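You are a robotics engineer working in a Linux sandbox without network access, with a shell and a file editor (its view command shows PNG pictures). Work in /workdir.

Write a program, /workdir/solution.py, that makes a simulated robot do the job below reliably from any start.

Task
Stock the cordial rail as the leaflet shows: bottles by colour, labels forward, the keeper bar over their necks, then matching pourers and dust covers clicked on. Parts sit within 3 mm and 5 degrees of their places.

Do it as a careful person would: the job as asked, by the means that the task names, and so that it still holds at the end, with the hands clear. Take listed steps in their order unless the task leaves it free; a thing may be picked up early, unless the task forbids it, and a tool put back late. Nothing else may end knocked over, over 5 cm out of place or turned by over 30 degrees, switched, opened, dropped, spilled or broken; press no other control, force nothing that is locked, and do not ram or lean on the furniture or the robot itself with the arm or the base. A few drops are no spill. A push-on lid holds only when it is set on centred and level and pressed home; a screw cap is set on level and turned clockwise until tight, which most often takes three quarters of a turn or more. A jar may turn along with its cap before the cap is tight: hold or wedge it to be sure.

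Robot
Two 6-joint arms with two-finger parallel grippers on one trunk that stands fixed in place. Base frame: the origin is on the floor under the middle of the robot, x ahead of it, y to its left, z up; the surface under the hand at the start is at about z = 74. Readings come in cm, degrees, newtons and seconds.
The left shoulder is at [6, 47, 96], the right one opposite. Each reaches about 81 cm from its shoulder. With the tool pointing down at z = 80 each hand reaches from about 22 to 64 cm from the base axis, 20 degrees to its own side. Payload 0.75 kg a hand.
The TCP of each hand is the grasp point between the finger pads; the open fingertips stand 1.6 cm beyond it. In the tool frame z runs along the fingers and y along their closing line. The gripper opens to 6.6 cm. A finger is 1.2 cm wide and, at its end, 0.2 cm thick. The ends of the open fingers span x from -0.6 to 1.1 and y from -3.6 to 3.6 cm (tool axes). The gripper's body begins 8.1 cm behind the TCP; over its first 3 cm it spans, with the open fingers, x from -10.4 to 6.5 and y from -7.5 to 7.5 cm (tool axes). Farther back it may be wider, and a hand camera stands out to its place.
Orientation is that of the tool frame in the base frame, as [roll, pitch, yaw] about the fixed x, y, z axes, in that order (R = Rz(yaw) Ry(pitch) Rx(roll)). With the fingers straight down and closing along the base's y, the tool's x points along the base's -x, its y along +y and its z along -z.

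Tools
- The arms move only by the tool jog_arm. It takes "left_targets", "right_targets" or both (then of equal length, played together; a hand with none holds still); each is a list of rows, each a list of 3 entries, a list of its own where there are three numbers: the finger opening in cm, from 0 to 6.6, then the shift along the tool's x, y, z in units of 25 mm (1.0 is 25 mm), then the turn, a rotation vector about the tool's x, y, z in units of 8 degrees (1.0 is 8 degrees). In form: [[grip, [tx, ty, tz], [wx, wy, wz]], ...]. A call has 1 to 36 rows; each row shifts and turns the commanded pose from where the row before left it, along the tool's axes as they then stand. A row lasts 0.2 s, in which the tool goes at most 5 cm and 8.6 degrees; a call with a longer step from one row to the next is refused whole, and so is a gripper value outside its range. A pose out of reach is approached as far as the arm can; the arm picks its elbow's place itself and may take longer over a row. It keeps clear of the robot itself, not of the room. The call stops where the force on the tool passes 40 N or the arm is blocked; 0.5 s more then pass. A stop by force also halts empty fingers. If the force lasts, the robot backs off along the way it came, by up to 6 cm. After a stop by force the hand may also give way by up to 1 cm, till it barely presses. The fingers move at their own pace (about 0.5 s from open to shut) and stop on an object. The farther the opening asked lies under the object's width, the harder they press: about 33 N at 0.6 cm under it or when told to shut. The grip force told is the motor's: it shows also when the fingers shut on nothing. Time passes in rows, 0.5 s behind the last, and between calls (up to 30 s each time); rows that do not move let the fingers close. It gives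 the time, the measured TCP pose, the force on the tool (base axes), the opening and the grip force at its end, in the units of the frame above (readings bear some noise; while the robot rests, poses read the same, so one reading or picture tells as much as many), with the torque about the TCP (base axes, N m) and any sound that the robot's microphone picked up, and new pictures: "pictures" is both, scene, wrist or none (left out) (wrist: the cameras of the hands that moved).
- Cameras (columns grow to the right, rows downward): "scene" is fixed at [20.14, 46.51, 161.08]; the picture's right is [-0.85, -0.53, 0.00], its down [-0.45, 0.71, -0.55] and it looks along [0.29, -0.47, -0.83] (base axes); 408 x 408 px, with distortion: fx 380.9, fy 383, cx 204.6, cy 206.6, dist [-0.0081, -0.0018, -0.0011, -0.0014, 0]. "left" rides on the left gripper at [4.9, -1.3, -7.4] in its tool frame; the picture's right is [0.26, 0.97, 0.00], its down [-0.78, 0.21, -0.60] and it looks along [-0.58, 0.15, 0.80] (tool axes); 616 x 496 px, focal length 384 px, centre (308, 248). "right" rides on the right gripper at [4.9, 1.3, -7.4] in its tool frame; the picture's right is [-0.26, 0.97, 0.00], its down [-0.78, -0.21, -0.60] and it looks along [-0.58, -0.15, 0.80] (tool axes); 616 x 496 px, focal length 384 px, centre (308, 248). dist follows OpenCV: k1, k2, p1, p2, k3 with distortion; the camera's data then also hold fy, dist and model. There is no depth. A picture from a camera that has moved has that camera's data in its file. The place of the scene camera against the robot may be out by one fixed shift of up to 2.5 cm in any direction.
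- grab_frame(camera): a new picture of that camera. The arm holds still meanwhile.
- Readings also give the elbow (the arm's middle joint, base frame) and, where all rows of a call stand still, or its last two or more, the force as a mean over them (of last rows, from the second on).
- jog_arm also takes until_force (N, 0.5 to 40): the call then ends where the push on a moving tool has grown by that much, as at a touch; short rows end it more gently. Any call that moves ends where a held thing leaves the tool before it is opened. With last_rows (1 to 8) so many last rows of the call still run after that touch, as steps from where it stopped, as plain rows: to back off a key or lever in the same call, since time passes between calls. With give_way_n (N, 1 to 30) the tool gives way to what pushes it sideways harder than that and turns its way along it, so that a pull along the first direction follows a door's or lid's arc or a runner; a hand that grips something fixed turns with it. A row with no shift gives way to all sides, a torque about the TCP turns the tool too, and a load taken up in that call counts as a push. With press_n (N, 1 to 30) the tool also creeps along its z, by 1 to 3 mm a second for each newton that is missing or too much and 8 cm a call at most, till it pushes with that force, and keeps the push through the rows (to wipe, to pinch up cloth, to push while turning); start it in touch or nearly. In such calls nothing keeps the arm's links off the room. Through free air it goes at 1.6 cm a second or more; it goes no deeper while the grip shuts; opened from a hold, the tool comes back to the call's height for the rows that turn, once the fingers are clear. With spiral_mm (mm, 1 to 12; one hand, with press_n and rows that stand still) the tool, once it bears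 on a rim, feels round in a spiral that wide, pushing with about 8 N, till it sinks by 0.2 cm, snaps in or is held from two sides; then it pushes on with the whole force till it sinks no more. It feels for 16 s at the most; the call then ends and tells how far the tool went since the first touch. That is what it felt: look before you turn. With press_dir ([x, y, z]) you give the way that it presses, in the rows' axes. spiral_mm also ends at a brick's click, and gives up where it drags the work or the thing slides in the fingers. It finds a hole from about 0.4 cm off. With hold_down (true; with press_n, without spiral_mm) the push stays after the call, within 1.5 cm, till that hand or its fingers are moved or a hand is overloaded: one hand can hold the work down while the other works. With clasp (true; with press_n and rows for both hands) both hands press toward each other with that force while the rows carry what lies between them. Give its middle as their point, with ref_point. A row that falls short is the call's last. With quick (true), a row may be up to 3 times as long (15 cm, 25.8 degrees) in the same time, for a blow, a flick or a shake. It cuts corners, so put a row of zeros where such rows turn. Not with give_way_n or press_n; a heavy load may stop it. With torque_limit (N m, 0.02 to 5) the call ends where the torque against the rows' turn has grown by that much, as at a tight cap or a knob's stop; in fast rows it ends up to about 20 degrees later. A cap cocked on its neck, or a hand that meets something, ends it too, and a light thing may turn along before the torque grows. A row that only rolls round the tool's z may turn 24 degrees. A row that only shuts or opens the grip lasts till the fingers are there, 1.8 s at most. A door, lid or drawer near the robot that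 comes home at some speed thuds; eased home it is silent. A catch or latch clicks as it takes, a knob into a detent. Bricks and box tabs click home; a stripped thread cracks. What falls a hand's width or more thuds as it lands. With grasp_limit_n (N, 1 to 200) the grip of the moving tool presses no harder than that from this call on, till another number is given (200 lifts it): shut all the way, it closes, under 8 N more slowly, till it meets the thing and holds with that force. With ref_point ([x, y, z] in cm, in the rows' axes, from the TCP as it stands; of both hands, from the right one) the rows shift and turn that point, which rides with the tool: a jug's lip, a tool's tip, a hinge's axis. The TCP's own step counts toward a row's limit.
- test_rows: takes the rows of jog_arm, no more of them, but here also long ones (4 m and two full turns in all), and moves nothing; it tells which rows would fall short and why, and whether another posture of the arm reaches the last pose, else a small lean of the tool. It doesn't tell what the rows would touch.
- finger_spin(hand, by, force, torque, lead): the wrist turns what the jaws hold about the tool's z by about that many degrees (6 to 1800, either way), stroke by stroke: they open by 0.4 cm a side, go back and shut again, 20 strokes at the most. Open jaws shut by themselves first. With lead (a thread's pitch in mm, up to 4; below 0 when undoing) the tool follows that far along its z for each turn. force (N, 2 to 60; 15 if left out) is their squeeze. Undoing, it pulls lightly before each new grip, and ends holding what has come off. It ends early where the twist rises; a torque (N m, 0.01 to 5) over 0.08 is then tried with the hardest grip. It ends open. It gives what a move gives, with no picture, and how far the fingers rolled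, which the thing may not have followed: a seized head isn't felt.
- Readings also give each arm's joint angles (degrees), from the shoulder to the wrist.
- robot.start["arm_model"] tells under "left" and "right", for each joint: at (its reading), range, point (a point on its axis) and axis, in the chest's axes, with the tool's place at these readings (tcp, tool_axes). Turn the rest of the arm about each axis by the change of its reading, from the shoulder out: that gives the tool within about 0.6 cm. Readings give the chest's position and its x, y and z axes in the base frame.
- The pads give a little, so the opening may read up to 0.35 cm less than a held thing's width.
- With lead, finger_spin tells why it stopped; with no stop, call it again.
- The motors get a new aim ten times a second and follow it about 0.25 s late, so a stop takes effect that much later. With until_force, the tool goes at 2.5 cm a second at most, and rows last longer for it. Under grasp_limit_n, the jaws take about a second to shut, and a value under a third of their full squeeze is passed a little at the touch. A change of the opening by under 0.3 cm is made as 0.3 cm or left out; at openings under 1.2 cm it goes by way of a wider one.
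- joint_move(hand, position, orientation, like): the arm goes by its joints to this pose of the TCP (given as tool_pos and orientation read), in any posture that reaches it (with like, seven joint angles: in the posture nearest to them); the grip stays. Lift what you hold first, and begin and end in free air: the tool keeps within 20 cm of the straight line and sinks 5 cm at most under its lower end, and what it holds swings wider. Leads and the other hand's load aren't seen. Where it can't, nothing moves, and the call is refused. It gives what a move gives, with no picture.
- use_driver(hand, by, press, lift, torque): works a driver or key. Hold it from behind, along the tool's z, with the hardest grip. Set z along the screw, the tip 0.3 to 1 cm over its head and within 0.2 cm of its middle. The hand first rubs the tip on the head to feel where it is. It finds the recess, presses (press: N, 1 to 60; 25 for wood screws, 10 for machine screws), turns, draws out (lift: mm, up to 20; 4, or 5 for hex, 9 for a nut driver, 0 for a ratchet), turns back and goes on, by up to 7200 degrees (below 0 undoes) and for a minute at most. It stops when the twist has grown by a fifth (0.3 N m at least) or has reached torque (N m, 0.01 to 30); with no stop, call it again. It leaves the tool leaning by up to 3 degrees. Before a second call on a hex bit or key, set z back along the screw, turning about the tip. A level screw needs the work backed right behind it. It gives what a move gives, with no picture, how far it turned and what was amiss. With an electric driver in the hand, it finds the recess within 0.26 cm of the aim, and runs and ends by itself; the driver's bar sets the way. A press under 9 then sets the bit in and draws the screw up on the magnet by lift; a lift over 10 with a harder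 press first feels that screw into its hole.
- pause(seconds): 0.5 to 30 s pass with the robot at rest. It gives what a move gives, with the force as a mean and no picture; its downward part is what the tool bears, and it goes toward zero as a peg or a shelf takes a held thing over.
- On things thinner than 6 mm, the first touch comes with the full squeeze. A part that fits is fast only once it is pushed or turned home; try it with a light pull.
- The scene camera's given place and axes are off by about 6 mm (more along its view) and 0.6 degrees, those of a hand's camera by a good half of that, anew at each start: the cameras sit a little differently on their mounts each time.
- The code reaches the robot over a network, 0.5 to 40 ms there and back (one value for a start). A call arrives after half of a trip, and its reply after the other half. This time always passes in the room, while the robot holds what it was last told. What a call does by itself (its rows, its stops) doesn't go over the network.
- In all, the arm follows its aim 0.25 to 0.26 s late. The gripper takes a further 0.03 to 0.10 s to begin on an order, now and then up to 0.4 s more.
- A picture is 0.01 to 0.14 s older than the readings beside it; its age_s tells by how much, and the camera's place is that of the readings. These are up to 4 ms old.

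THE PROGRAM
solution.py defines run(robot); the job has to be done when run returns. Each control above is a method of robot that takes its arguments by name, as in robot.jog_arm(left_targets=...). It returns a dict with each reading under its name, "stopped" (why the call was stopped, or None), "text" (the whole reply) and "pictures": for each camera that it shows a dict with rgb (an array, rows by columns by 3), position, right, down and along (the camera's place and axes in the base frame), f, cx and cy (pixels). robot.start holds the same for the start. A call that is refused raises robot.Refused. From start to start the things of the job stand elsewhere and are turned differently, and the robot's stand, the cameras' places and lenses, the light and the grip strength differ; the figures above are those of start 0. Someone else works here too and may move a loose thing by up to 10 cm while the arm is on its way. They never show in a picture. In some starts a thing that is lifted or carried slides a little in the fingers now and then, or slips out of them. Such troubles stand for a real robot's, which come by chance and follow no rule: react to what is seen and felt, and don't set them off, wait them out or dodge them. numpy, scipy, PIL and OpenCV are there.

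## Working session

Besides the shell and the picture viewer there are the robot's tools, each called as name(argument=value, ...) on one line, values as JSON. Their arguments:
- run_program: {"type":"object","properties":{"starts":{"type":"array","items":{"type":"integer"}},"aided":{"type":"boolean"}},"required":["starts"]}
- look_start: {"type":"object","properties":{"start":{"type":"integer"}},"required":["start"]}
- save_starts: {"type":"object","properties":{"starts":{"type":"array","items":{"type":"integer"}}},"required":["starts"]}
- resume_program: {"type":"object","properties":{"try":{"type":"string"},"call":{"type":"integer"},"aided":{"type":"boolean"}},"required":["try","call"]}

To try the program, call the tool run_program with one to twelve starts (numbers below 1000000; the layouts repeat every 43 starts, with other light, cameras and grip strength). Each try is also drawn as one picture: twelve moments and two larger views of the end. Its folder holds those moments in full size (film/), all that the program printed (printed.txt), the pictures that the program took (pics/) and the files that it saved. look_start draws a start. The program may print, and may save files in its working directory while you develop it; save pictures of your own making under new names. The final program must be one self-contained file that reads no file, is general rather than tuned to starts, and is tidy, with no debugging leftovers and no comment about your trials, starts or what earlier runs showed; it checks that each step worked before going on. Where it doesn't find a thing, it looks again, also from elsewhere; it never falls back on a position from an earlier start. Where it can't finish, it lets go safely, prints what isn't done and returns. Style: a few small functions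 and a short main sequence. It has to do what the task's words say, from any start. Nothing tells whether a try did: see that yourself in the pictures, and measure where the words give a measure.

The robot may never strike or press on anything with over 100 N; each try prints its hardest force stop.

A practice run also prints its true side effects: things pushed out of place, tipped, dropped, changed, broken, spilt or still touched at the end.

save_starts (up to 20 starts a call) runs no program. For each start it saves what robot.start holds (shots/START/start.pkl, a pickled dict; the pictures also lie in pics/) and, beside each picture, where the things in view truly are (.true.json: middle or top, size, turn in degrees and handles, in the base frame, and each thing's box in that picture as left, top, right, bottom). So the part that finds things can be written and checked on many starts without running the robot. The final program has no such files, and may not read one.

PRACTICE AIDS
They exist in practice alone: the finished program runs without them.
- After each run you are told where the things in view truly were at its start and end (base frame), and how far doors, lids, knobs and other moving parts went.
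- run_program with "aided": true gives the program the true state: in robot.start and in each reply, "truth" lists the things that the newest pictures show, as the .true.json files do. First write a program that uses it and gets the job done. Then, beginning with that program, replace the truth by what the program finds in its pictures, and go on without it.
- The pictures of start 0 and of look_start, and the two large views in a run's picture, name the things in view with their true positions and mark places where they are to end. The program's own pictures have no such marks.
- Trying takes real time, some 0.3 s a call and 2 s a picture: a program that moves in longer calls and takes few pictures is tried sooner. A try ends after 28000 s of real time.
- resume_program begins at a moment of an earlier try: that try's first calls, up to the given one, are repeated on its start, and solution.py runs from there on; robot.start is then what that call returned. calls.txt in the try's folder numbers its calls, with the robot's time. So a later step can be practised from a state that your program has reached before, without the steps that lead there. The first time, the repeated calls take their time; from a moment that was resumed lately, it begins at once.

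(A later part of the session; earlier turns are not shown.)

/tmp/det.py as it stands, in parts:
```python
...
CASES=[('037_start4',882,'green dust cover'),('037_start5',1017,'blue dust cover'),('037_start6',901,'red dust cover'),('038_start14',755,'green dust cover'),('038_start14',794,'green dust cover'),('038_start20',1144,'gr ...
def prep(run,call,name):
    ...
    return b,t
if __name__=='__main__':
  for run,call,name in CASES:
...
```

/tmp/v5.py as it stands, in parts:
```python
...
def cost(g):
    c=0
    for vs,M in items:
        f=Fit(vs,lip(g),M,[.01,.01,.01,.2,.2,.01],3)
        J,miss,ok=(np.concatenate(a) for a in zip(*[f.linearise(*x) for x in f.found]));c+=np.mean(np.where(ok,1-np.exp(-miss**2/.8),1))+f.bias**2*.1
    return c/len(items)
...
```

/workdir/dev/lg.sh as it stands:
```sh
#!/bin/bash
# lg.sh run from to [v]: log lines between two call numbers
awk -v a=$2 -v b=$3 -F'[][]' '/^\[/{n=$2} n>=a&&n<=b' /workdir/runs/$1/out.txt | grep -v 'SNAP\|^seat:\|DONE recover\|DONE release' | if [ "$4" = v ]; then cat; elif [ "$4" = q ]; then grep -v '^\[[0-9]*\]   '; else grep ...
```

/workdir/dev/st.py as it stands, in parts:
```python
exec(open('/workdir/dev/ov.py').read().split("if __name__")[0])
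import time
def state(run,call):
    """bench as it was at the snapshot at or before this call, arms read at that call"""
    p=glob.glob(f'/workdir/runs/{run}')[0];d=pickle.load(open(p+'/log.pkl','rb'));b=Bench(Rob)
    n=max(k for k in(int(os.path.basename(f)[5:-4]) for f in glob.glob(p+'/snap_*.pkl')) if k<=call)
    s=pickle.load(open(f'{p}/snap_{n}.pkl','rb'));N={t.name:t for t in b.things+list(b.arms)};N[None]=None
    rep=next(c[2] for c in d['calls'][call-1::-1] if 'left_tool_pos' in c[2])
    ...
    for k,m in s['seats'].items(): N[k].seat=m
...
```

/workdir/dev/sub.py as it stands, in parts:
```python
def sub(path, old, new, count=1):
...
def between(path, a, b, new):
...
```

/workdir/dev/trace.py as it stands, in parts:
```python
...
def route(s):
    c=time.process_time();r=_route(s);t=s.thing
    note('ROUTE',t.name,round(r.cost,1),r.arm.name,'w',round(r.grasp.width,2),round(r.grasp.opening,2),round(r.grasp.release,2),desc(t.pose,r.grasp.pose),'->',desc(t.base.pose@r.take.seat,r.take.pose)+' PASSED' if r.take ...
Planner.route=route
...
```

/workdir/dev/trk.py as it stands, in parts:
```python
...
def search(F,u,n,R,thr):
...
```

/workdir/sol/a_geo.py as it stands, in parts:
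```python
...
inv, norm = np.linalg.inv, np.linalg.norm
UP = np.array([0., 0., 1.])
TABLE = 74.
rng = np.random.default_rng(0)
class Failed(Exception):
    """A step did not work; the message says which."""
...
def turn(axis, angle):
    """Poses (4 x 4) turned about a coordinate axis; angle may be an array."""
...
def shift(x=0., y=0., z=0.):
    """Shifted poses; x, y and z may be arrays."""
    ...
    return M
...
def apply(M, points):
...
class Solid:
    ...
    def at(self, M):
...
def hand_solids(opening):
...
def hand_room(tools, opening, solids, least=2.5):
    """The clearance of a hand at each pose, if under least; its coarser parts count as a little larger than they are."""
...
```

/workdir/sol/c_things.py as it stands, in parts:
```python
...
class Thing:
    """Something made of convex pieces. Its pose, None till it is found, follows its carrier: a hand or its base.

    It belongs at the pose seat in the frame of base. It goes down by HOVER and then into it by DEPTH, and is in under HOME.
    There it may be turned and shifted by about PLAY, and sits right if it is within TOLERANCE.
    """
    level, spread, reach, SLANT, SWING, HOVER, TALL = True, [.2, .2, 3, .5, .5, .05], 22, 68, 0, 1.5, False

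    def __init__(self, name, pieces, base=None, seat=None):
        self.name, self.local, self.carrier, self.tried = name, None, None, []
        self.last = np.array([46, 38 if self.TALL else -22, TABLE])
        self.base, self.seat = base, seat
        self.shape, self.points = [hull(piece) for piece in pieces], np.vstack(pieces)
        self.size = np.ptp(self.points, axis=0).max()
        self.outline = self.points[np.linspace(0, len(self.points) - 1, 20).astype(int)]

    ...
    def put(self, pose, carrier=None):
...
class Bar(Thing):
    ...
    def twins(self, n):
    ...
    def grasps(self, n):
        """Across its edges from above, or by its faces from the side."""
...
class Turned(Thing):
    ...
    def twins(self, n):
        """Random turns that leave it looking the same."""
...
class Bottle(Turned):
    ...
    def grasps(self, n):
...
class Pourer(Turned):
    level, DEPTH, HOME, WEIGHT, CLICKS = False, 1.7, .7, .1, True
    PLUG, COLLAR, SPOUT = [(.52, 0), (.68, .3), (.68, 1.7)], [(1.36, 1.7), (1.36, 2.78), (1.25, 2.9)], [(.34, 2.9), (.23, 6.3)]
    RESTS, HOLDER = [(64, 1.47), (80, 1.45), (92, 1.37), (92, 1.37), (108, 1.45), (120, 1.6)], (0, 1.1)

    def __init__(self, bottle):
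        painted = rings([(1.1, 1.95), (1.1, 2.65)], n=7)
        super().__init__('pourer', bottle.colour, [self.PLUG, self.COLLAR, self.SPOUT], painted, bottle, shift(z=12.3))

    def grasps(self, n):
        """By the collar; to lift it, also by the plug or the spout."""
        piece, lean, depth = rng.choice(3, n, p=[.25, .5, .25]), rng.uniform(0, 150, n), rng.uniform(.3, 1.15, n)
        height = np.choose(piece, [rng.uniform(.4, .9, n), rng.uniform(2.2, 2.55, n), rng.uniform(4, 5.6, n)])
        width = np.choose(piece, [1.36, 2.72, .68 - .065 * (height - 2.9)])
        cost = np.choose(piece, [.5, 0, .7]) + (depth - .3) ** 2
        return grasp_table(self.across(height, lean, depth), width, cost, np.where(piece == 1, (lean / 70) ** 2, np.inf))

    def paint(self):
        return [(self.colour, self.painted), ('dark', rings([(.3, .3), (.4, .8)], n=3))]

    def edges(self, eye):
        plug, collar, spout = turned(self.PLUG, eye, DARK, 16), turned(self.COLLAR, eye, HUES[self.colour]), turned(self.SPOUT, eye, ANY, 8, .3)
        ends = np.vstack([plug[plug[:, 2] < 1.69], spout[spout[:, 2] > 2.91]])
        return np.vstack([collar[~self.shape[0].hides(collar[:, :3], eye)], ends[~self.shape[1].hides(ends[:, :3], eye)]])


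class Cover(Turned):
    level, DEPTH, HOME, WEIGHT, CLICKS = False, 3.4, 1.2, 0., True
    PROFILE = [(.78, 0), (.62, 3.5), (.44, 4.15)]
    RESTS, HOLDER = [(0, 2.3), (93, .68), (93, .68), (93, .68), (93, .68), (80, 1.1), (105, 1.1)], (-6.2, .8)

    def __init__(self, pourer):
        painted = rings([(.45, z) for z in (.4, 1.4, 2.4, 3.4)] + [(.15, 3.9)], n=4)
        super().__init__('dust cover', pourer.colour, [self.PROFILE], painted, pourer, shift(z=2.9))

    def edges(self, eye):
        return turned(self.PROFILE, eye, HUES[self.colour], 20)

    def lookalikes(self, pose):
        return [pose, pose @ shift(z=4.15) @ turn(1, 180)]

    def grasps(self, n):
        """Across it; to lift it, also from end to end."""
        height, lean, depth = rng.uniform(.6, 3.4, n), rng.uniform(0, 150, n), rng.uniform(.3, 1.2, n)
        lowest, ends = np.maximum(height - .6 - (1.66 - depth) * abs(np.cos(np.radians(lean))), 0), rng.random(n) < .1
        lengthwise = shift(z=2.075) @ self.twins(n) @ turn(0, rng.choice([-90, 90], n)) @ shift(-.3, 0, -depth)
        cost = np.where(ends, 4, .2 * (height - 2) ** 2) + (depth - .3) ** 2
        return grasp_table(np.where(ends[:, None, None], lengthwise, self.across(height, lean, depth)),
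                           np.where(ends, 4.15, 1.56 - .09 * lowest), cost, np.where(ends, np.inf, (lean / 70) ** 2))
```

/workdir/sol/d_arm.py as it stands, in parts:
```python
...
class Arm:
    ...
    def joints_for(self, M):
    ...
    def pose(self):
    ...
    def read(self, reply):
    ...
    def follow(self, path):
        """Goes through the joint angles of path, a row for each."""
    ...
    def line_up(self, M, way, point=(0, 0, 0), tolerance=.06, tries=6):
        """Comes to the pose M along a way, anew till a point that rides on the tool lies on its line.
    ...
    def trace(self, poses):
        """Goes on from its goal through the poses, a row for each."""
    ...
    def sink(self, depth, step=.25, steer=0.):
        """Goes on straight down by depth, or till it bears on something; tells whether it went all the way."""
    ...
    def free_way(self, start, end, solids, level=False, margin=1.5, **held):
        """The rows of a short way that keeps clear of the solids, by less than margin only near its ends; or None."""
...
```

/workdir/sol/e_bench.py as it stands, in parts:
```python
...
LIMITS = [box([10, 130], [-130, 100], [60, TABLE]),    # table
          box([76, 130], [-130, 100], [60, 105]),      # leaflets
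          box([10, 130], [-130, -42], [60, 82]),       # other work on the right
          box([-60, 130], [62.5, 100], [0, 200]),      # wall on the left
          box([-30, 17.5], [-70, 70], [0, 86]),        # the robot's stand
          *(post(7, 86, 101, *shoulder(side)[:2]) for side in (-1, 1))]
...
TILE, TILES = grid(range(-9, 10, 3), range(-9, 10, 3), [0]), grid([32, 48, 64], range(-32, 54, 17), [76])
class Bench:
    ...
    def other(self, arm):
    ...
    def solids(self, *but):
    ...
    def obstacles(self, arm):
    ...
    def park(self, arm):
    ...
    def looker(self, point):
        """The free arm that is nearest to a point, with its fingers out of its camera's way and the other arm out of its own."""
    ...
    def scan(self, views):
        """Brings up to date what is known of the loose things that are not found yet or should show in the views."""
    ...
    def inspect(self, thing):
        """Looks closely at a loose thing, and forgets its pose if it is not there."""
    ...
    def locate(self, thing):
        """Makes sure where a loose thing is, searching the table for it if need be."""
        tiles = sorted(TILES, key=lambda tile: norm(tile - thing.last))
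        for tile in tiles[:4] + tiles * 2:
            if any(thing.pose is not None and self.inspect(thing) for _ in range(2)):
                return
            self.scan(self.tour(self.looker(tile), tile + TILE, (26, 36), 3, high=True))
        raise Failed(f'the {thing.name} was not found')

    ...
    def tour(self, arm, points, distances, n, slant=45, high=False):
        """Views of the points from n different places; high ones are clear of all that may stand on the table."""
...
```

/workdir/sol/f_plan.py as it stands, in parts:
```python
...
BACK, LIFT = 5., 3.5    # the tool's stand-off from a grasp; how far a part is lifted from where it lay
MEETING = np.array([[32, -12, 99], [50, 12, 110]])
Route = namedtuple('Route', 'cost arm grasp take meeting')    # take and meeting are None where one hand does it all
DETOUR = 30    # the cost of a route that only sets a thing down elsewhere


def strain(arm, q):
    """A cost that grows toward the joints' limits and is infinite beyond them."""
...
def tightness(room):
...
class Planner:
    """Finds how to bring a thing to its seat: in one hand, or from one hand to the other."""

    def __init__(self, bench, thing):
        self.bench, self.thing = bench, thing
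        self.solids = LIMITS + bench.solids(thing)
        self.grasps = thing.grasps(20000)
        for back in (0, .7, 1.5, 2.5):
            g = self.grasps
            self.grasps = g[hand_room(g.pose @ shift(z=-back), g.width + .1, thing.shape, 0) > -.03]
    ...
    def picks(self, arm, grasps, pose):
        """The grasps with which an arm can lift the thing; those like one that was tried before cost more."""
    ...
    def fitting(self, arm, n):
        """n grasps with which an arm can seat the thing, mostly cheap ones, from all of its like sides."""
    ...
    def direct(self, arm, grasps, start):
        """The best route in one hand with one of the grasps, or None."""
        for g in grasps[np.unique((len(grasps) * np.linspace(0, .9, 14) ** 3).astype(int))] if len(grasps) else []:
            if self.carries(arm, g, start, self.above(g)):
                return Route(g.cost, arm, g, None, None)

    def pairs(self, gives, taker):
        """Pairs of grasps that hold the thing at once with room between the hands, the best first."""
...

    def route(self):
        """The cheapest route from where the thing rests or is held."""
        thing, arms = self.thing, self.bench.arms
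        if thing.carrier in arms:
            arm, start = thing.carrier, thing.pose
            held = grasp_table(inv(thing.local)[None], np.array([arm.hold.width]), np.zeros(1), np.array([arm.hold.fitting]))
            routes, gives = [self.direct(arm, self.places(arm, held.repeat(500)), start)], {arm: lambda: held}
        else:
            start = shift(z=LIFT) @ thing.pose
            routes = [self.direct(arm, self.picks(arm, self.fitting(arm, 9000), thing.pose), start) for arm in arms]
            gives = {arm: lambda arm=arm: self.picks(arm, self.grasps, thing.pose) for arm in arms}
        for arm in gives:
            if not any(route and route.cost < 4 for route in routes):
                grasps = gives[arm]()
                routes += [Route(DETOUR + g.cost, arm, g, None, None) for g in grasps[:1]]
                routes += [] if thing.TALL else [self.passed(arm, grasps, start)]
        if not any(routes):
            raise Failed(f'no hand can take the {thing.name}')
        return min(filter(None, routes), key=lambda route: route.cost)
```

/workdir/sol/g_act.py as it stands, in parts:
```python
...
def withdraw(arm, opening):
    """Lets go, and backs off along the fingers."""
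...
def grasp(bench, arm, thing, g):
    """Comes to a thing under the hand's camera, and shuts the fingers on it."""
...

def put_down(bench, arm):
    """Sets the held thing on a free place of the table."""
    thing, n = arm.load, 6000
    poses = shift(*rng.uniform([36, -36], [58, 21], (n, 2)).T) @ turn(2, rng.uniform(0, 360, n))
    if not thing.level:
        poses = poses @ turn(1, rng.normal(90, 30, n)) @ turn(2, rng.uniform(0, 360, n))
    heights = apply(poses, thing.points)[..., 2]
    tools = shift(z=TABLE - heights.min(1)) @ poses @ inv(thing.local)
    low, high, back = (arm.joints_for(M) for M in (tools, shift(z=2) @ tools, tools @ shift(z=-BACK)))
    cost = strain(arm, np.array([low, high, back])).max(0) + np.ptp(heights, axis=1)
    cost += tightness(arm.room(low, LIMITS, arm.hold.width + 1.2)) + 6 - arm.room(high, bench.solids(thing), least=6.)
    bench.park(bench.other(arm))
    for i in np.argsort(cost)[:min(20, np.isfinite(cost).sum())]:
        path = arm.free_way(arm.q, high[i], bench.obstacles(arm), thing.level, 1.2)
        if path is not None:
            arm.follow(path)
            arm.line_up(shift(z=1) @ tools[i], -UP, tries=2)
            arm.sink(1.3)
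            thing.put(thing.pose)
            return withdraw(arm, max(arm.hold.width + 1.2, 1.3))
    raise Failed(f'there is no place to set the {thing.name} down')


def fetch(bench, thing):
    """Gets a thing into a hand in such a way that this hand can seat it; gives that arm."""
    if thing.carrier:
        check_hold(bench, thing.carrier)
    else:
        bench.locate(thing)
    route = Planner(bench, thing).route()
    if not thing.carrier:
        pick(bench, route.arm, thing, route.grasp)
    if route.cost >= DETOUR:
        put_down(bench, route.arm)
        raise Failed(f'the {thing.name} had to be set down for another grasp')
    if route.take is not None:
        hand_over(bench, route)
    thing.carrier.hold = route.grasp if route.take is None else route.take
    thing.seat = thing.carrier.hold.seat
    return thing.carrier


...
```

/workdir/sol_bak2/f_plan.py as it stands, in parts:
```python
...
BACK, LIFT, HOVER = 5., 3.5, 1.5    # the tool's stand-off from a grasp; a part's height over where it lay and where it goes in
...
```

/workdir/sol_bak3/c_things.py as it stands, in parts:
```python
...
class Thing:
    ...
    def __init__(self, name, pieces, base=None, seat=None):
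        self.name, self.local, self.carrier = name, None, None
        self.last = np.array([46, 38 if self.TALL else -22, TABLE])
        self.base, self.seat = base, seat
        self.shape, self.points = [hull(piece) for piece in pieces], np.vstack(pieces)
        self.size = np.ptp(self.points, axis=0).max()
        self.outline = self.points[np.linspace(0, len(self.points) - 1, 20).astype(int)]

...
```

```bash
cd /workdir && cat > /tmp/det2.py <<'E'
exec(open('/tmp/det.py').read().split("if __name__")[0])
def par(G):
    lean=np.degrees(np.arccos(-G[2,2]));tip=(G@[.3,0,1.66,1])[:3];pad=G@[.3,0,0,1]
    # axis crossing
    d=G[:3,2];s=-(pad[:2]@d[:2])/max(d[:2]@d[:2],1e-6)
    return f'lean {lean:4.0f} tipz {tip[2]:.1f} h {pad[2]+s*d[2]:.1f} depth {s:.2f} xz {G[2,0]:.1f}'
run,call,name=CASES[int(sys.argv[1])]
b,t=prep(run,call,name);P=Planner(b,t);arm=b.right;gv=P.picks(arm,P.grasps,t.pose)
out=[];c=time.process_time()
for i in range(0,len(gv),3):
    p=P.pairs(gv[i:i+1].repeat(1),b.left) if 0 else None
    give=gv[i];g,room=P.fitting(b.left,500),1.
    give.release, g.opening = max(give.width + 1.2, 1.3), g.width + 1.2
    hand = [solid.at(give.pose @ shift(z=-back)) for width, back in ((give.width, 0), (give.release, 0), (give.release, 3)) for solid in hand_solids(width)]
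    for width, back in ((g.width, 0), (g.opening, 0), (g.opening, 1.5), (g.opening, 4)):
        room = hand_room(g.pose @ shift(z=-back), width, hand, room)
    tot=g.cost+give.cost+2*tightness(room-.15);k=tot.argmin()
    if np.isfinite(tot[k]): out.append((tot[k],i,give.cost,g.cost[k],room[k],np.isfinite(tot).sum(),par(give.pose),par(g.pose[k]),np.degrees(np.arccos(abs(give.pose[:3,1]@g.pose[k][:3,1])))))
print(len(gv),len(out),time.process_time()-c)
for o in sorted(out)[:25]: print('%.1f i%d give %.1f take %.1f room %.2f n %d | %s | %s | cross %.0f'%o)
print([par(g) for g in P.fits[b.left].pose[::100]])
E
python3 /tmp/det2.py 5 & python3 /tmp/det2.py 2 > /tmp/o2; wait; cat /tmp/o2; nproc
```

```text
953 9 36.381451739
11.6 i564 give 1.0 take 6.9 room 0.22 n 1 | lean    2 tipz 2.4 h 2.9 depth 1.18 xz 0.0 | lean   96 tipz 1.4 h 1.3 depth 0.91 xz -1.0 | cross 3
12.4 i531 give 1.0 take 6.0 room 0.13 n 1 | lean   32 tipz 2.7 h 3.4 depth 0.88 xz -0.5 | lean  104 tipz 2.0 h 1.8 depth 1.02 xz -1.0 | cross 86
12.4 i714 give 1.4 take 5.6 room 0.13 n 1 | lean   12 tipz 2.3 h 3.2 depth 0.82 xz -0.2 | lean   95 tipz 1.4 h 1.4 depth 1.02 xz -1.0 | cross 3
13.0 i750 give 1.6 take 5.6 room 0.11 n 2 | lean   53 tipz 3.0 h 3.4 depth 0.95 xz 0.8 | lean   95 tipz 1.4 h 1.4 depth 1.02 xz -1.0 | cross 53
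13.4 i264 give 0.7 take 5.6 room 0.06 n 1 | lean   16 tipz 2.2 h 3.1 depth 0.80 xz 0.3 | lean   95 tipz 1.4 h 1.4 depth 1.02 xz -1.0 | cross 0
13.5 i885 give 2.9 take 7.8 room 0.30 n 1 | lean   23 tipz 2.9 h 3.4 depth 1.09 xz 0.4 | lean  108 tipz 1.8 h 1.5 depth 0.87 xz -1.0 | cross 27
13.8 i747 give 1.6 take 6.0 room 0.09 n 2 | lean   45 tipz 2.8 h 3.3 depth 0.96 xz 0.7 | lean  104 tipz 2.0 h 1.8 depth 1.02 xz -1.0 | cross 87
14.0 i555 give 1.0 take 9.0 room 0.20 n 1 | lean   20 tipz 2.4 h 2.9 depth 1.17 xz 0.3 | lean  109 tipz 1.8 h 1.6 depth 1.16 xz -0.9 | cross 77
14.1 i135 give 0.6 take 9.0 room 0.18 n 1 | lean   35 tipz 2.4 h 3.2 depth 0.63 xz -0.6 | lean  109 tipz 1.8 h 1.6 depth 1.16 xz -0.9 | cross 83
['lean   15 tipz 0.9 h 2.2 depth 0.38 xz -0.3', 'lean   15 tipz 1.4 h 2.7 depth 0.34 xz 0.3', 'lean   18 tipz 1.4 h 2.5 depth 0.43 xz 0.3', 'lean    4 tipz 0.5 h 1.5 depth 0.63 xz -0.1', 'lean   23 tipz 0.9 h 1.6 depth 0.92 xz -0.4', 'lean    8 tipz 0.4 h 1.5 depth 0.55 xz -0.1', 'lean   36 tipz 2.0 h 2.5 depth 1.05 xz 0.6', 'lean   57 tipz 2.5 h 3.2 depth 0.47 xz -0.8', 'lean   16 tipz 0.8 h 1.8 depth 0.59 xz -0.3', 'lean   71 tipz 1.4 h 1.6 depth 0.99 xz -0.9', 'lean   22 tipz 0.7 h 1.6 depth 0.64 xz 0.4', 'lean   95 tipz 2.7 h 2.6 depth 1.11 xz -1.0', 'lean  115 tipz 3.6 h 3.0 depth 0.33 xz -0.9']
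901 15 34.918964955
10.8 i636 give 1.7 take 6.5 room 0.32 n 2 | lean    5 tipz 2.5 h 3.2 depth 1.05 xz -0.1 | lean   94 tipz 1.3 h 1.3 depth 1.03 xz 1.0 | cross 70
11.2 i423 give 1.1 take 6.6 room 0.23 n 1 | lean   15 tipz 2.4 h 3.0 depth 1.12 xz 0.3 | lean   93 tipz 1.1 h 1.1 depth 1.03 xz -1.0 | cross 88
11.4 i792 give 3.0 take 6.5 room 0.40 n 5 | lean    2 tipz 2.7 h 3.3 depth 1.11 xz -0.0 | lean   94 tipz 1.3 h 1.3 depth 1.03 xz 1.0 | cross 63
11.8 i171 give 0.8 take 6.5 room 0.18 n 1 | lean   35 tipz 2.4 h 3.0 depth 0.92 xz -0.6 | lean   94 tipz 1.3 h 1.3 depth 1.03 xz 1.0 | cross 86
11.8 i75 give 0.7 take 6.6 room 0.18 n 1 | lean   11 tipz 2.4 h 3.4 depth 0.69 xz -0.2 | lean   93 tipz 1.1 h 1.1 depth 1.03 xz -1.0 | cross 59
11.9 i750 give 2.5 take 6.6 room 0.29 n 2 | lean   28 tipz 2.8 h 3.3 depth 1.11 xz 0.5 | lean   93 tipz 1.1 h 1.1 depth 1.03 xz -1.0 | cross 73
12.0 i453 give 1.1 take 4.2 room 0.08 n 1 | lean   26 tipz 2.6 h 3.3 depth 0.93 xz 0.4 | lean   93 tipz 1.7 h 1.7 depth 1.11 xz 1.0 | cross 83
12.7 i729 give 2.3 take 4.3 room 0.10 n 3 | lean   51 tipz 3.0 h 3.4 depth 1.13 xz 0.8 | lean   57 tipz 0.7 h 1.0 depth 1.13 xz 0.8 | cross 9
13.0 i621 give 1.6 take 6.5 room 0.16 n 2 | lean   42 tipz 2.5 h 2.9 depth 1.13 xz 0.7 | lean   94 tipz 1.3 h 1.3 depth 1.03 xz 1.0 | cross 7
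13.2 i231 give 0.9 take 6.8 room 0.12 n 1 | lean   36 tipz 2.5 h 3.0 depth 1.00 xz -0.6 | lean  112 tipz 2.0 h 1.8 depth 1.11 xz -0.9 | cross 81
13.5 i555 give 1.4 take 6.5 room 0.12 n 1 | lean   15 tipz 2.2 h 2.7 depth 1.13 xz 0.3 | lean   94 tipz 1.3 h 1.3 depth 1.03 xz 1.0 | cross 85
14.1 i87 give 0.7 take 6.5 room 0.07 n 1 | lean    9 tipz 2.3 h 3.3 depth 0.68 xz 0.1 | lean   94 tipz 1.3 h 1.3 depth 1.03 xz 1.0 | cross 38
14.7 i732 give 2.3 take 6.6 room 0.12 n 1 | lean   13 tipz 2.3 h 3.0 depth 1.03 xz -0.2 | lean   93 tipz 1.1 h 1.1 depth 1.03 xz -1.0 | cross 25
16.8 i855 give 4.1 take 6.6 room 0.10 n 1 | lean   19 tipz 2.4 h 3.3 depth 0.63 xz -0.3 | lean   93 tipz 1.1 h 1.1 depth 1.03 xz -1.0 | cross 32
17.4 i885 give 5.2 take 6.5 room 0.12 n 1 | lean   27 tipz 2.4 h 3.0 depth 0.97 xz 0.5 | lean   94 tipz 1.3 h 1.3 depth 1.03 xz 1.0 | cross 75
['lean   23 tipz 1.1 h 2.0 depth 0.65 xz -0.4', 'lean   20 tipz 0.7 h 1.9 depth 0.33 xz -0.3', 'lean   27 tipz 1.4 h 2.0 depth 1.08 xz -0.4', 'lean   43 tipz 2.1 h 3.0 depth 0.54 xz 0.7', 'lean   49 tipz 2.3 h 3.0 depth 0.58 xz -0.8', 'lean   48 tipz 2.7 h 3.2 depth 0.92 xz 0.7', 'lean   11 tipz 1.4 h 2.3 depth 0.73 xz -0.2', 'lean   75 tipz 1.6 h 1.7 depth 1.12 xz 1.0', 'lean   34 tipz 0.5 h 1.1 depth 1.00 xz -0.6', 'lean   58 tipz 1.1 h 1.5 depth 0.98 xz 0.9']
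2
```

```bash
cd /workdir && python3 - <<'E'
import glob,re
rows=[]
for f in sorted(glob.glob('runs/03[678]_*/out.txt')):
    L=open(f).read().splitlines()
    idx=[i for i,l in enumerate(L) if ' ROUTE ' in l]+[len(L)]
    for a,b in zip(idx,idx[1:]):
        l=L[a];m=re.search(r'ROUTE (\w+) (bottle|pourer|dust cover|bar) ([\d.]+) (\w+)',l)
        kind='PASS' if 'PASSED' in l else 'DET' if 'DETOUR' in l else 'dir'
        fails=[x.split('FAIL')[1][:45] for x in L[a:b] if ' FAIL' in x]
        rows.append((m.group(2),kind,float(m.group(3)),f[5:-8],l.split(']')[0][1:],fails,re.findall(r'tilt (\d+)',l)))
for k in('pourer','dust cover'):
    for kind in ('PASS','dir'):
        R=sorted(r for r in rows if r[0]==k and r[1]==kind)
        print(k,kind,len(R),'fails',sum(bool(r[5]) for r in R))
        for r in R:
            if r[2]>(6.5 if kind=='PASS' else 5) or r[5]: print('   ',r[2],r[3],r[4],r[6],r[5][:1])
        print('   costs',[r[2] for r in R][::4])
E
```

```text
pourer PASS 53 fails 5
    6.0 038_start23 723 ['38', '80'] [' insert the blue pourer did not go in']
    6.2 037_start7 440 ['24', '70'] [' aim the green pourer is not seen in the hand']
    6.6 037_start6 517 ['11', '66'] []
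    6.6 037_start6 596 ['56', '72'] []
    6.8 038_start21 611 ['10', '74'] []
    6.9 037_start8 644 ['19', '85'] []
    6.9 038_start12 619 ['27', '19'] []
    7.0 038_start18 613 ['37', '27'] []
    7.2 038_start21 530 ['0', '73'] []
    8.4 038_start19 645 ['19', '77'] [' pick the yellow pourer is not where it was']
    8.6 037_start8 862 ['7', '71'] []
    9.4 038_start21 684 ['25', '67'] []
    9.7 037_start6 669 ['25', '72'] []
    10.4 038_start19 653 ['21', '64'] [' pick the yellow pourer is not where it was']
    10.5 038_start19 616 ['28', '68'] [' pick the fingers missed the yellow pourer']
    11.0 038_start19 727 ['16', '75'] []
    12.6 038_start15 939 ['46', '69'] []
   costs [5.2, 5.9, 6.0, 6.0, 6.1, 6.1, 6.2, 6.2, 6.3, 6.5, 6.8, 7.2, 9.7, 12.6]
pourer dir 48 fails 4
    2.5 037_start7 494 ['72', '71'] [' aim the green pourer is not seen in the hand']
    4.7 036_start0 437 ['25', '23'] [' pick the fingers missed the green pourer']
    5.1 038_start14 593 ['38', '55'] []
    5.3 036_start0 459 ['29', '28'] []
    5.3 037_start9 638 ['38', '37'] []
    5.3 038_start11 588 ['27', '28'] []
    5.3 038_start11 641 ['19', '74'] []
    5.5 037_start24 741 ['55', '55'] []
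    5.5 037_start3 670 ['43', '55'] [' aim the red pourer is not seen in the hand']
    5.5 038_start23 526 ['43', '44'] []
    5.6 038_start23 584 ['51', '52'] []
    5.7 038_start14 586 ['39', '54'] [' pick the right arm stopped: right hand out o']
    5.7 038_start17 606 ['44', '43'] []
    6.0 037_start5 616 ['25', '69'] []
    6.2 037_start7 616 ['55', '37'] []
    6.3 038_start15 1013 ['48', '47'] []
    6.4 037_start4 749 ['42', '56'] []
    6.6 038_start16 697 ['34', '58'] []
   costs [2.3, 2.8, 4.1, 4.3, 4.4, 4.7, 4.7, 4.8, 5.1, 5.3, 5.6, 6.2]
dust cover PASS 37 fails 13
    3.9 038_start11 1222 ['59', '29'] [' aim the blue dust cover has slid in the fing']
    6.0 038_start22 1108 ['28', '16'] [' pick the fingers missed the red dust cover']
    6.1 038_start12 833 ['51', '87'] [' hand_over the green dust cover is not where ']
    6.2 038_start12 840 ['65', '82'] [' hand_over the green dust cover is not where ']
    6.9 037_start4 1050 ['0', '34'] [' insert the red dust cover did not go in']
    7.0 037_start2 1074 ['14', '39'] []
    7.0 037_start2 945 ['10', '28'] []
    7.1 038_start15 1152 ['19', '16'] []
    7.1 038_start16 1026 ['4', '1'] []
    7.3 036_start0 917 ['20', '26'] [' aim the yellow dust cover has slid in the fi']
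    7.3 037_start6 1002 ['12', '16'] []
    7.3 038_start20 1279 ['25', '21'] []
    7.9 038_start11 1198 ['27', '26'] [' hand_over the blue dust cover is not where i']
    8.0 038_start21 1053 ['7', '20'] [' aim the yellow dust cover has slid in the fi']
    8.1 036_start0 816 ['22', '21'] []
    8.1 038_start15 1073 ['7', '0'] []
    8.4 037_start7 929 ['2', '26'] []
    8.4 038_start19 798 ['15', '37'] []
    8.4 038_start21 909 ['30', '26'] []
    8.5 038_start21 1147 ['5', '1'] []
    8.6 037_start4 861 ['4', '20'] [' pick the fingers missed the green dust cover']
    9.4 038_start20 1446 ['12', '45'] []
    9.9 038_start18 986 ['4', '39'] []
    10.6 037_start4 1148 ['7', '24'] []
    11.7 038_start22 1000 ['22', '92'] [' aim the green dust cover has slid in the fin']
    11.9 038_start11 856 ['11', '24'] [' aim the red dust cover has slid in the finge']
    12.0 037_start9 973 ['16', '92'] []
    12.9 037_start13 1209 ['32', '91'] []
    12.9 038_start23 909 ['27', '51'] []
    13.6 038_start12 805 ['32', '68'] [' hand_over the green dust cover is not where ']
    13.9 038_start22 1134 ['39', '73'] []
    14.5 038_start20 1187 ['1', '101'] []
    15.1 038_start14 834 ['3', '77'] []
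    16.4 038_start23 885 ['24', '50'] [' pick the fingers missed the red dust cover']
    17.8 037_start6 822 ['7', '104'] []
   costs [3.9, 6.2, 7.0, 7.3, 8.1, 8.4, 9.9, 12.0, 13.9, 17.8]
dust cover dir 74 fails 9
    1.6 037_start3 889 ['32', '32'] [' insert the green dust cover did not go in']
    2.2 037_start7 862 ['52', '50'] [' fasten the red dust cover did not click']
    2.6 037_start7 812 ['49', '48'] [' insert the red dust cover did not go in']
    3.3 038_start22 1052 ['71', '68'] [' aim the green dust cover has slid in the fin']
    5.2 037_start8 1012 ['2', '70'] []
    5.3 038_start16 870 ['10', '83'] []
    5.3 038_start17 1004 ['1', '92'] []
    5.4 037_start24 996 ['29', '65'] []
    5.4 038_start12 994 ['19', '74'] []
    5.4 038_start16 1003 ['7', '89'] [' pick the fingers missed the blue dust cover']
    5.6 037_start6 1076 ['1', '92'] []
    5.7 038_start14 923 ['21', '72'] []
    6.0 037_start4 926 ['19', '77'] []
    6.5 038_start19 888 ['6', '87'] []
    6.5 038_start23 1005 ['57', '57'] []
    6.6 037_start2 1017 ['53', '52'] []
    6.6 037_start7 1016 ['26', '68'] []
    6.8 036_start0 741 ['4', '93'] []
    6.9 037_start9 911 ['8', '83'] []
    6.9 038_start15 1246 ['6', '87'] []
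    7.1 038_start11 1127 ['59', '58'] [' fasten the blue dust cover did not click']
    7.2 037_start5 826 ['12', '81'] []
    7.2 037_start5 952 ['62', '62'] []
    7.4 037_start13 1066 ['4', '91'] []
    7.5 037_start2 884 ['11', '94'] []
    7.5 037_start4 1288 ['7', '89'] []
    7.8 038_start11 1083 ['59', '58'] [' fasten the blue dust cover did not click']
    7.8 038_start12 869 ['56', '55'] []
    7.9 037_start7 740 ['5', '95'] []
    8.0 037_start13 1143 ['6', '86'] []
    8.0 037_start5 894 ['6', '88'] []
    8.2 038_start15 1314 ['7', '99'] []
    8.2 038_start21 842 ['3', '93'] []
    8.4 037_start24 851 ['7', '85'] []
    8.5 038_start11 1020 ['57', '57'] [' fasten the blue dust cover did not click']
    9.0 038_start18 779 ['6', '94'] []
    9.2 038_start18 843 ['5', '96'] []
    9.8 038_start17 882 ['14', '82'] []
    10.0 038_start18 917 ['57', '57'] []
    11.1 036_start0 1011 ['64', '64'] []
    13.8 037_start4 997 ['14', '63'] [" aim out of the right arm's reach"]
   costs [0.8, 1.1, 1.5, 1.8, 2.1, 2.9, 3.5, 3.6, 4.3, 5.0, 5.4, 5.7, 6.6, 6.9, 7.4, 7.8, 8.2, 9.0, 11.1]
```

```bash
cd /workdir && cat > /tmp/e2.py <<'E'
exec(open('/workdir/dev/sub.py').read())
sub('f_plan.py','''Route = namedtuple('Route', 'cost arm grasp take meeting')    # take and meeting are None where one hand does it all
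DETOUR = 30    # the cost of a route that only sets a thing down elsewhere
''','''Route = namedtuple('Route', 'cost arm grasp take meeting detour', defaults=[None, None, False])
''')
sub('f_plan.py','''    """Finds how to bring a thing to its seat: in one hand, or from one hand to the other."""''',
'''    """Finds how to bring a thing to its seat: in one hand, from one hand to the other, or by a detour over the table."""''')
sub('f_plan.py','return Route(g.cost, arm, g, None, None)','return Route(g.cost, arm, g)')
sub('f_plan.py','routes += [Route(DETOUR + g.cost, arm, g, None, None) for g in grasps[:1]]','routes += [Route(g.cost + 10.5 * (1 + thing.detours), arm, g, detour=True) for g in grasps[:1]]')
sub('f_plan.py','''    def route(self):''','''    def rests(self, arm, n=6000):
        """Tool poses at which the held thing rests steadily on a free place, first those from where one hand can seat it."""
        thing, (x, y) = self.thing, rng.uniform([34, -36], [58, 21], (n, 2)).T
        tilt = rng.choice(thing.STEADY, n)
        poses = shift(x, y) @ turn(2, rng.uniform(0, 360, n)) @ turn(1, tilt) @ thing.twins(n)
        poses = shift(z=TABLE - apply(poses, thing.points)[..., 2].min(1)) @ poses
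        tools = poses @ inv(thing.local)
        q = arm.joints_for(np.array([tools, shift(z=2) @ tools, tools @ shift(z=-BACK)]))
        cost = strain(arm, q).max(0) + tightness(arm.room(q[0], LIMITS, arm.hold.width + 1.2))
        cost += 4 * tightness((arm.room(q[0], self.bench.solids(thing), least=6.) - 2) / 6) + (tilt > 0) * (1 + (44 - x).clip(0) / 2)
        free, onward = np.argsort(cost)[:np.isfinite(cost).sum()], []
        for taker in self.bench.arms if len(free) else []:
            g = self.fitting(taker, 30000)
            i = rng.choice(free, len(g))
            g.pose, g.seat, g.cost = poses[i] @ g.pose, tools[i], g.cost + cost[i]
            onward += list(self.picks(taker, g, np.eye(4))[:10])
        return [g.seat for g in sorted(onward, key=lambda g: g.cost)] + list(tools[free[:20]])

    def route(self):''')
between('g_act.py','def put_down(','def fetch(','''def put_down(bench, arm):
    """Sets the held thing on a free place of the table."""
    thing = arm.load
    bench.park(bench.other(arm))
    for tool in Planner(bench, thing).rests(arm):
        path = arm.free_way(arm.q, arm.joints_for(shift(z=2) @ tool), bench.obstacles(arm), thing.level, 1.2)
        if path is not None:
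            arm.follow(path)
            arm.line_up(shift(z=1) @ tool, -UP, tries=2)
            arm.sink(1.3)
            thing.put(thing.pose)
            return withdraw(arm, max(arm.hold.width + 1.2, 1.3))
    raise Failed(f'there is no place to set the {thing.name} down')


''')
sub('g_act.py','''    if route.cost >= DETOUR:
        put_down(bench, route.arm)
        raise Failed(f'the {thing.name} had to be set down for another grasp')
''','''    if route.detour:
        thing.detours += 1
        put_down(bench, route.arm)
        raise Failed(f'the {thing.name} had to be set down for another grasp')
''')
sub('c_things.py',"self.name, self.local, self.carrier, self.tried = name, None, None, []","self.name, self.local, self.carrier = name, None, None\n        self.tried, self.detours, self.missing = [], 0, False")
sub('c_things.py',"level, spread, reach, SLANT, SWING, HOVER, TALL = True, [.2, .2, 3, .5, .5, .05], 22, 68, 0, 1.5, False",
"level, spread, reach, SLANT, SWING, HOVER, TALL, STEADY = True, [.2, .2, 3, .5, .5, .05], 22, 68, 0, 1.5, False, [0]")
sub('c_things.py',"level, DEPTH, HOME, WEIGHT, CLICKS = False, 1.7, .7, .1, True","level, DEPTH, HOME, WEIGHT, CLICKS, STEADY = False, 1.7, .7, .1, True, [90]")
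sub('c_things.py',"level, DEPTH, HOME, WEIGHT, CLICKS = False, 3.4, 1.2, 0., True","level, DEPTH, HOME, WEIGHT, CLICKS, STEADY = False, 3.4, 1.2, 0., True, [0, 93]")
sub('c_things.py','''sits right if it is within TOLERANCE.
''','''sits right if it is within TOLERANCE.
    On the table it is steady at the tilts in STEADY.
''')
sub('e_bench.py','''        for tile in tiles[:4] + tiles * 2:
            if any(thing.pose is not None and self.inspect(thing) for _ in range(2)):
                return
            self.scan(self.tour(self.looker(tile), tile + TILE, (26, 36), 3, high=True))
''','''        for tile in tiles[:4] + tiles * (0 if thing.missing else 2):
            if any(thing.pose is not None and self.inspect(thing) for _ in range(2)):
                return
            self.scan(self.tour(self.looker(tile), tile + TILE, (26, 36), 3, high=True))
        thing.missing = True
''')
s=open('/workdir/dev/trace.py').read().replace('if r.cost<DETOUR else','if not r.detour else');open('/workdir/dev/trace.py','w').write(s)
E
python3 /tmp/e2.py; cat > /tmp/det3.py <<'E'
exec(open('/tmp/det.py').read().split("if __name__")[0])
for run,call,name in CASES[int(sys.argv[1])::2]+[('038_start23',81,'green bottle'),('038_start23',191,'red bottle')][int(sys.argv[1])::2]:
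    b,t=prep(run,call,name);c=time.process_time()
    r=Planner(b,t).route();print(run,name,'route',round(r.cost,1),r.detour,r.take is not None,'cpu',round(time.process_time()-c,1))
    if not r.detour: continue
    a=r.arm;a.q=a.joints_for(shift(z=LIFT)@t.pose@r.grasp.pose);a.hold=r.grasp;a.opening=0;a.width=r.grasp.width;t.put(shift(z=LIFT)@t.pose,a);a.load=t
    c=time.process_time();T=Planner(b,t).rests(a);M=T[0]@t.local
    print('   rest',M[:3,3],'tilt',np.degrees(np.arccos(M[2,2])).round(),'tool tilt',np.degrees(np.arccos(-T[0][2,2])).round(),len(T),'room',a.room(a.joints_for(T[0])[None],b.solids(t),least=9.),'cpu',round(time.process_time()-c,1))
    t.put(M);a.load=None;t.detours+=1
    r=Planner(b,t).route();print('   then',round(r.cost,1),r.arm.name,r.detour,r.take is not None)
E
python3 /tmp/det3.py 0 > /tmp/o1 & python3 /tmp/det3.py 1; wait; cat /tmp/o1
```

```text
037_start5 blue dust cover route 10.9 True False cpu 5.6
   rest [40.72  6.48 74.  ] tilt 0.0 tool tilt 34.0 30 room [6.92] cpu 4.7
   then 0.9 left False False
038_start14 green dust cover route 10.9 True False cpu 6.7
   rest [35.67 11.74 74.  ] tilt 0.0 tool tilt 51.0 30 room [4.32] cpu 4.4
   then 0.8 left False False
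038_start20 green dust cover route 10.9 True False cpu 7.4
   rest [34.75  4.33 74.  ] tilt 0.0 tool tilt 11.0 30 room [5.] cpu 4.0
   then 0.8 left False False
038_start23 blue dust cover route 11.0 True False cpu 6.8
   rest [34.09  0.62 74.  ] tilt 0.0 tool tilt 35.0 30 room [9.] cpu 4.9
   then 1.1 left False False
038_start23 red bottle route 10.7 True False cpu 4.0
   rest [35.78 13.16 74.  ] tilt nan tool tilt 13.0 40 room [9.] cpu 4.1
   then 2.7 left False False
037_start4 green dust cover route 14.8 True False cpu 5.9
   rest [ 48.28 -35.55  74.8 ] tilt 93.0 tool tilt 9.0 20 room [6.95] cpu 3.8
   then 7.7 right False True
037_start6 red dust cover route 11.0 True False cpu 7.0
   rest [35.37  9.52 74.  ] tilt nan tool tilt 62.0 30 room [5.1] cpu 5.6
   then 0.8 left False False
038_start14 green dust cover route 10.0 False True cpu 8.1
038_start21 yellow dust cover route 9.5 False False cpu 7.2
038_start23 green bottle route 10.6 True False cpu 3.9
   rest [34.22  6.07 74.  ] tilt 0.0 tool tilt 1.0 40 room [9.] cpu 4.3
   then 3.2 right False False/tmp/det3.py:8: RuntimeWarning: invalid value encountered in arccos
  print('   rest',M[:3,3],'tilt',np.degrees(np.arccos(M[2,2])).round(),'tool tilt',np.degrees(np.arccos(-T[0][2,2])).round(),len(T),'room',a.room(a.joints_for(T[0])[None],b.solids(t),least=9.),'cpu',round(time.process_time()-c,1))
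/tmp/det3.py:8: RuntimeWarning: invalid value encountered in arccos
  print('   rest',M[:3,3],'tilt',np.degrees(np.arccos(M[2,2])).round(),'tool tilt',np.degrees(np.arccos(-T[0][2,2])).round(),len(T),'room',a.room(a.joints_for(T[0])[None],b.solids(t),least=9.),'cpu',round(time.process_time()-c,1))
```

```bash
cd /workdir && grep -n "slid in\|hand_over the" runs/038*/out.txt | grep FAIL | cut -c1-120; W=210 bash dev/lg.sh 038_start21 1053 1110 v | head -60
```

```text
runs/038_start11/out.txt:723:[903] FAIL aim the red dust cover has slid in the fingers
runs/038_start11/out.txt:995:[1221] FAIL hand_over the blue dust cover is not where it was
runs/038_start11/out.txt:1022:[1252] FAIL aim the blue dust cover has slid in the fingers
runs/038_start12/out.txt:685:[832] FAIL hand_over the green dust cover is not where it was
runs/038_start12/out.txt:694:[839] FAIL hand_over the green dust cover is not where it was
runs/038_start12/out.txt:703:[846] FAIL hand_over the green dust cover is not where it was
runs/038_start21/out.txt:900:[1098] FAIL aim the yellow dust cover has slid in the fingers
runs/038_start22/out.txt:865:[1045] FAIL aim the green dust cover has slid in the fingers
runs/038_start22/out.txt:882:[1060] FAIL aim the green dust cover has slid in the fingers
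[1053] fit yellow dust cover 142 0.91 turn [140.3 -68.88 -60.04] move [-1.25 -0.47 0.19] pic 162
[1053] fit yellow dust cover 143 0.92 turn [-0.04 -0.1 -0.09] move [-0. -0.01 0.] pic 162
[1053] fit yellow dust cover 143 0.92 turn [-0. -0. -0.01] move [-0. -0. 0.] pic 162
[1053] DONE locate yellow dust cover [35.3 -4.8 74.56] yaw -24.1 tilt 93.8 truth ([35.3, -4.7, 74.7], 64.0, 93) t 2003
[1053] ROUTE yellow dust cover 8.0 right w 1.53 3.13 2.73 tilt 7 cam over at [-1. -0.01 0.5] -> tilt 20 cam under at [-0.02 0. 4.11] PASSED cpu 1.9
[1054] right grip 1 moved [-0.06 0.11 0.01] F [-4. -11. 1.] w 3.12 miss [0.07 0.07 0.01] [-0.06 0.11 0.01] 
[1056] fit yellow dust cover 76 1.0 turn [-0.43 -0.88 0.32] move [-0.09 -0.01 -0.09] pic 163
[1060] right line_up 4 moved [-0.4 -0.11 -2.24] F [-1. -0. 1.] w 3.12 miss [-0.28 0.2 0.1] [-0.02 -0.05 -0.23] 
[1061] fit yellow dust cover 74 0.97 turn [-0.01 -0.02 0.01] move [0.03 0.04 0.] pic 164
[1063] right line_up 2 moved [0. 0.12 -0.35] F [2. 2. 2.] w 3.12 miss [-0.05 0.01 -0.05] [0.01 0. 0.01] 
[1064] right slide 1 moved [-0.13 0.15 -2.31] F [1. 1. 7.] w 3.1 miss [-0.04 -0.15 -0.14] [0.11 0.06 0.09] 
[1065] right grip 1 moved [0.02 0.06 -0.02] F [0. -1. 6.] w 1.37 miss [0.15 -0.24 0.14] [0.13 0.12 0.07] 
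[1066] right slide 1 moved [-0.17 -0.23 0.03] F [2. 1. -3.] w 1.37 miss [-0.65 0.51 -0.02] [-0.17 -0.23 -0.27] 
[1067] right slide 1 moved [0.09 0.15 0.53] F [4. 3. -3.] w 1.37 miss [-0.31 0.04 -0.05] [-0.08 -0.08 -0.14] 
[1068] right slide 1 moved [0.13 0.21 0.78] F [7. 8. -4.] w 1.37 miss [0.25 -0.19 0.01] [0.06 0.13 0.14] 
[1069] right slide 1 moved [0.07 0.07 0.88] F [3. 3. -2.] w 1.37 miss [0.31 -0.31 0.14] [0.12 0.19 0.22] 
[1070] right slide 1 moved [-0.06 -0.02 1.3] F [2. 3. -4.] w 1.37 miss [0.33 -0.3 0.28] [0.06 0.17 0.02] 
[1071] fit yellow dust cover 45 0.9 turn [1.27 3.16 0.38] move [-0.06 -0.05 -0.06] pic 165
[1071] DONE pick yellow dust cover [35.3 -4.52 78.02] yaw -4.7 tilt 91.6 truth ([35.4, -4.4, 78.2], 65.0, 94) t 2024
[1073] fit yellow dust cover 41 0.82 turn [2.7 0.88 -1.28] move [-0.02 -0. 0.07] pic 166
[1074] left grip 1 moved [-0.2 0.29 -0.03] F [1. 1. 0.] w 2.59 miss [0.3 -0.08 0.46] [-0.2 0.29 -0.03] 
[1076] fit yellow dust cover 56 0.84 turn [1.07 -0.29 0.09] move [0.05 0.21 0.16] pic 167
[1078] left line_up 2 moved [-0.35 -1.85 -0.6] F [-5. 4. -1.] w 2.59 miss [-0.01 0.18 0.] [-0.03 0. -0.08] 
[1079] fit yellow dust cover 50 0.79 turn [0.19 -0.31 0.41] move [0.05 0.18 0.03] pic 168
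[1081] left line_up 2 moved [-0.09 -0.42 -0.18] F [-5. 4. -1.] w 2.59 miss [0.23 -0.03 -0.2] [-0.06 -0.06 -0.02] 
[1082] left slide 1 moved [-0.18 -2.05 -1.21] F [-6. 5. -0.] w 2.59 miss [0.07 0.18 0.04] [-0.07 -0.02 -0.06] 
[1083] left grip 1 moved [0.13 -0.03 0.04] F [-5. 4. -0.] w 1.1 miss [0.09 0.12 0.01] [0.06 -0.05 -0.02] 
[1085] right grip 1 moved [0.02 -0. -0.01] F [1. 1. 1.] w 2.76 miss [0.36 -0.19 -0.35] [0.19 -0.03 0.38] 
[1086] right slide 1 moved [0.03 -0.38 -0.25] F [10. 10. 2.] w 2.76 miss [-0.13 0.34 -0.1] [0.08 0.15 -0.27] 
[1087] right slide 1 moved [0.27 -1.27 1.07] F [10. 10. 1.] w 2.76 miss [-0.12 0.25 -0.36] [0.05 0.07 -0.06] 
[1088] right slide 1 moved [0.52 -2.32 1.68] F [10. 8. 2.] w 2.76 miss [0.07 -0.17 -0.12] [0.02 -0.03 0.01] 
[1090] fit yellow dust cover 32 0.73 turn [-20.33 -1.35 5.71] move [0.2 -0.69 0.53] pic 169
[1090] DONE hand_over yellow dust cover [40.01 7.1 105.6] yaw 117.7 tilt 61.2 truth ([40.1, 6.8, 105.8], 22.0, 47) t 2054
[1093] left line_up 2 moved [0.35 0.08 -0.61] F [11. -7. 3.] w 1.1 miss [0.13 -0.02 0.13] [0.17 -0.04 0.] seat [0.13 -0.02 0.13] [0.17 -0.03 4.4]
[1093] DONE carry yellow dust cover [50.02 16.24 96.58] yaw 131.0 tilt 0.1 truth ([50.3, 16.0, 96.4], 62.0, 16) t 2061
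[1094] right grip 1 moved [-0.06 -0.07 -0.04] F [4. 1. 2.] w 6.55 miss [-0.1 0.1 -0.02] [-0.06 -0.07 -0.04] 
[1098] anchor 460 0.82 [-0.41 0.58 -0.06 -0.25 -0.16 -0.19] cam [31.42 9.72 102.52]
[1098] anchor 354 0.82 [0.11 -0.31 0.5 0.25 0.07 -0.09] cam [52.66 0.69 103.39]
[1098] fit yellow dust cover 102 0.99 turn [14.51 10.28 -0.81] move [-0.17 0.26 0.15] pic 171
[1098] FAIL aim the yellow dust cover has slid in the fingers
[1099] left slide 1 moved [-0.14 0.03 0.24] F [-11. 8. 0.] w 1.1 miss [0.38 0.16 -0.35] [-0.14 0.03 -0.06] seat [15.06 10.36 -1.02] [-0.15 0.29 4.8]
[1100] left slide 1 moved [0.09 -0.07 0.39] F [-10. 8. 0.] w 1.1 miss [0.31 0.08 -0.43] [-0.05 -0.04 -0.07] seat [15. 10.28 -1.09] [-0.05 0.21 5.19]
[1101] left slide 1 moved [0.05 -0.02 0.44] F [-11. 8. 0.] w 1.1 miss [0.25 0.01 -0.5] [0.01 -0.06 0.07] seat [14.94 10.19 -1.16] [0.01 0.18 5.63]
[1102] fit yellow dust cover 34 0.71 turn [-14.56 -10.66 0.46] move [0.25 -0.3 -0.61] pic 172
[1102] ROUTE yellow dust cover 2.1 left w 1.39 0.0 2.99 tilt 2 cam over at [-0.64 -0.02 4.58] -> tilt 2 cam over at [-0.64 -0.02 4.58] cpu 0.1
[1106] left line_up 2 moved [0.22 0.37 -0.26] F [12. -7. 3.] w 1.1 miss [0.02 0.01 0.3] [0.19 0.12 -0.04] seat [0.02 0.01 0.3] [0.2 0.12 4.36]
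[1106] DONE carry yellow dust cover [50.04 16.4 96.54] yaw -98.1 tilt 0.0 truth ([50.2, 16.8, 96.8], -168.0, 16) t 2100
```

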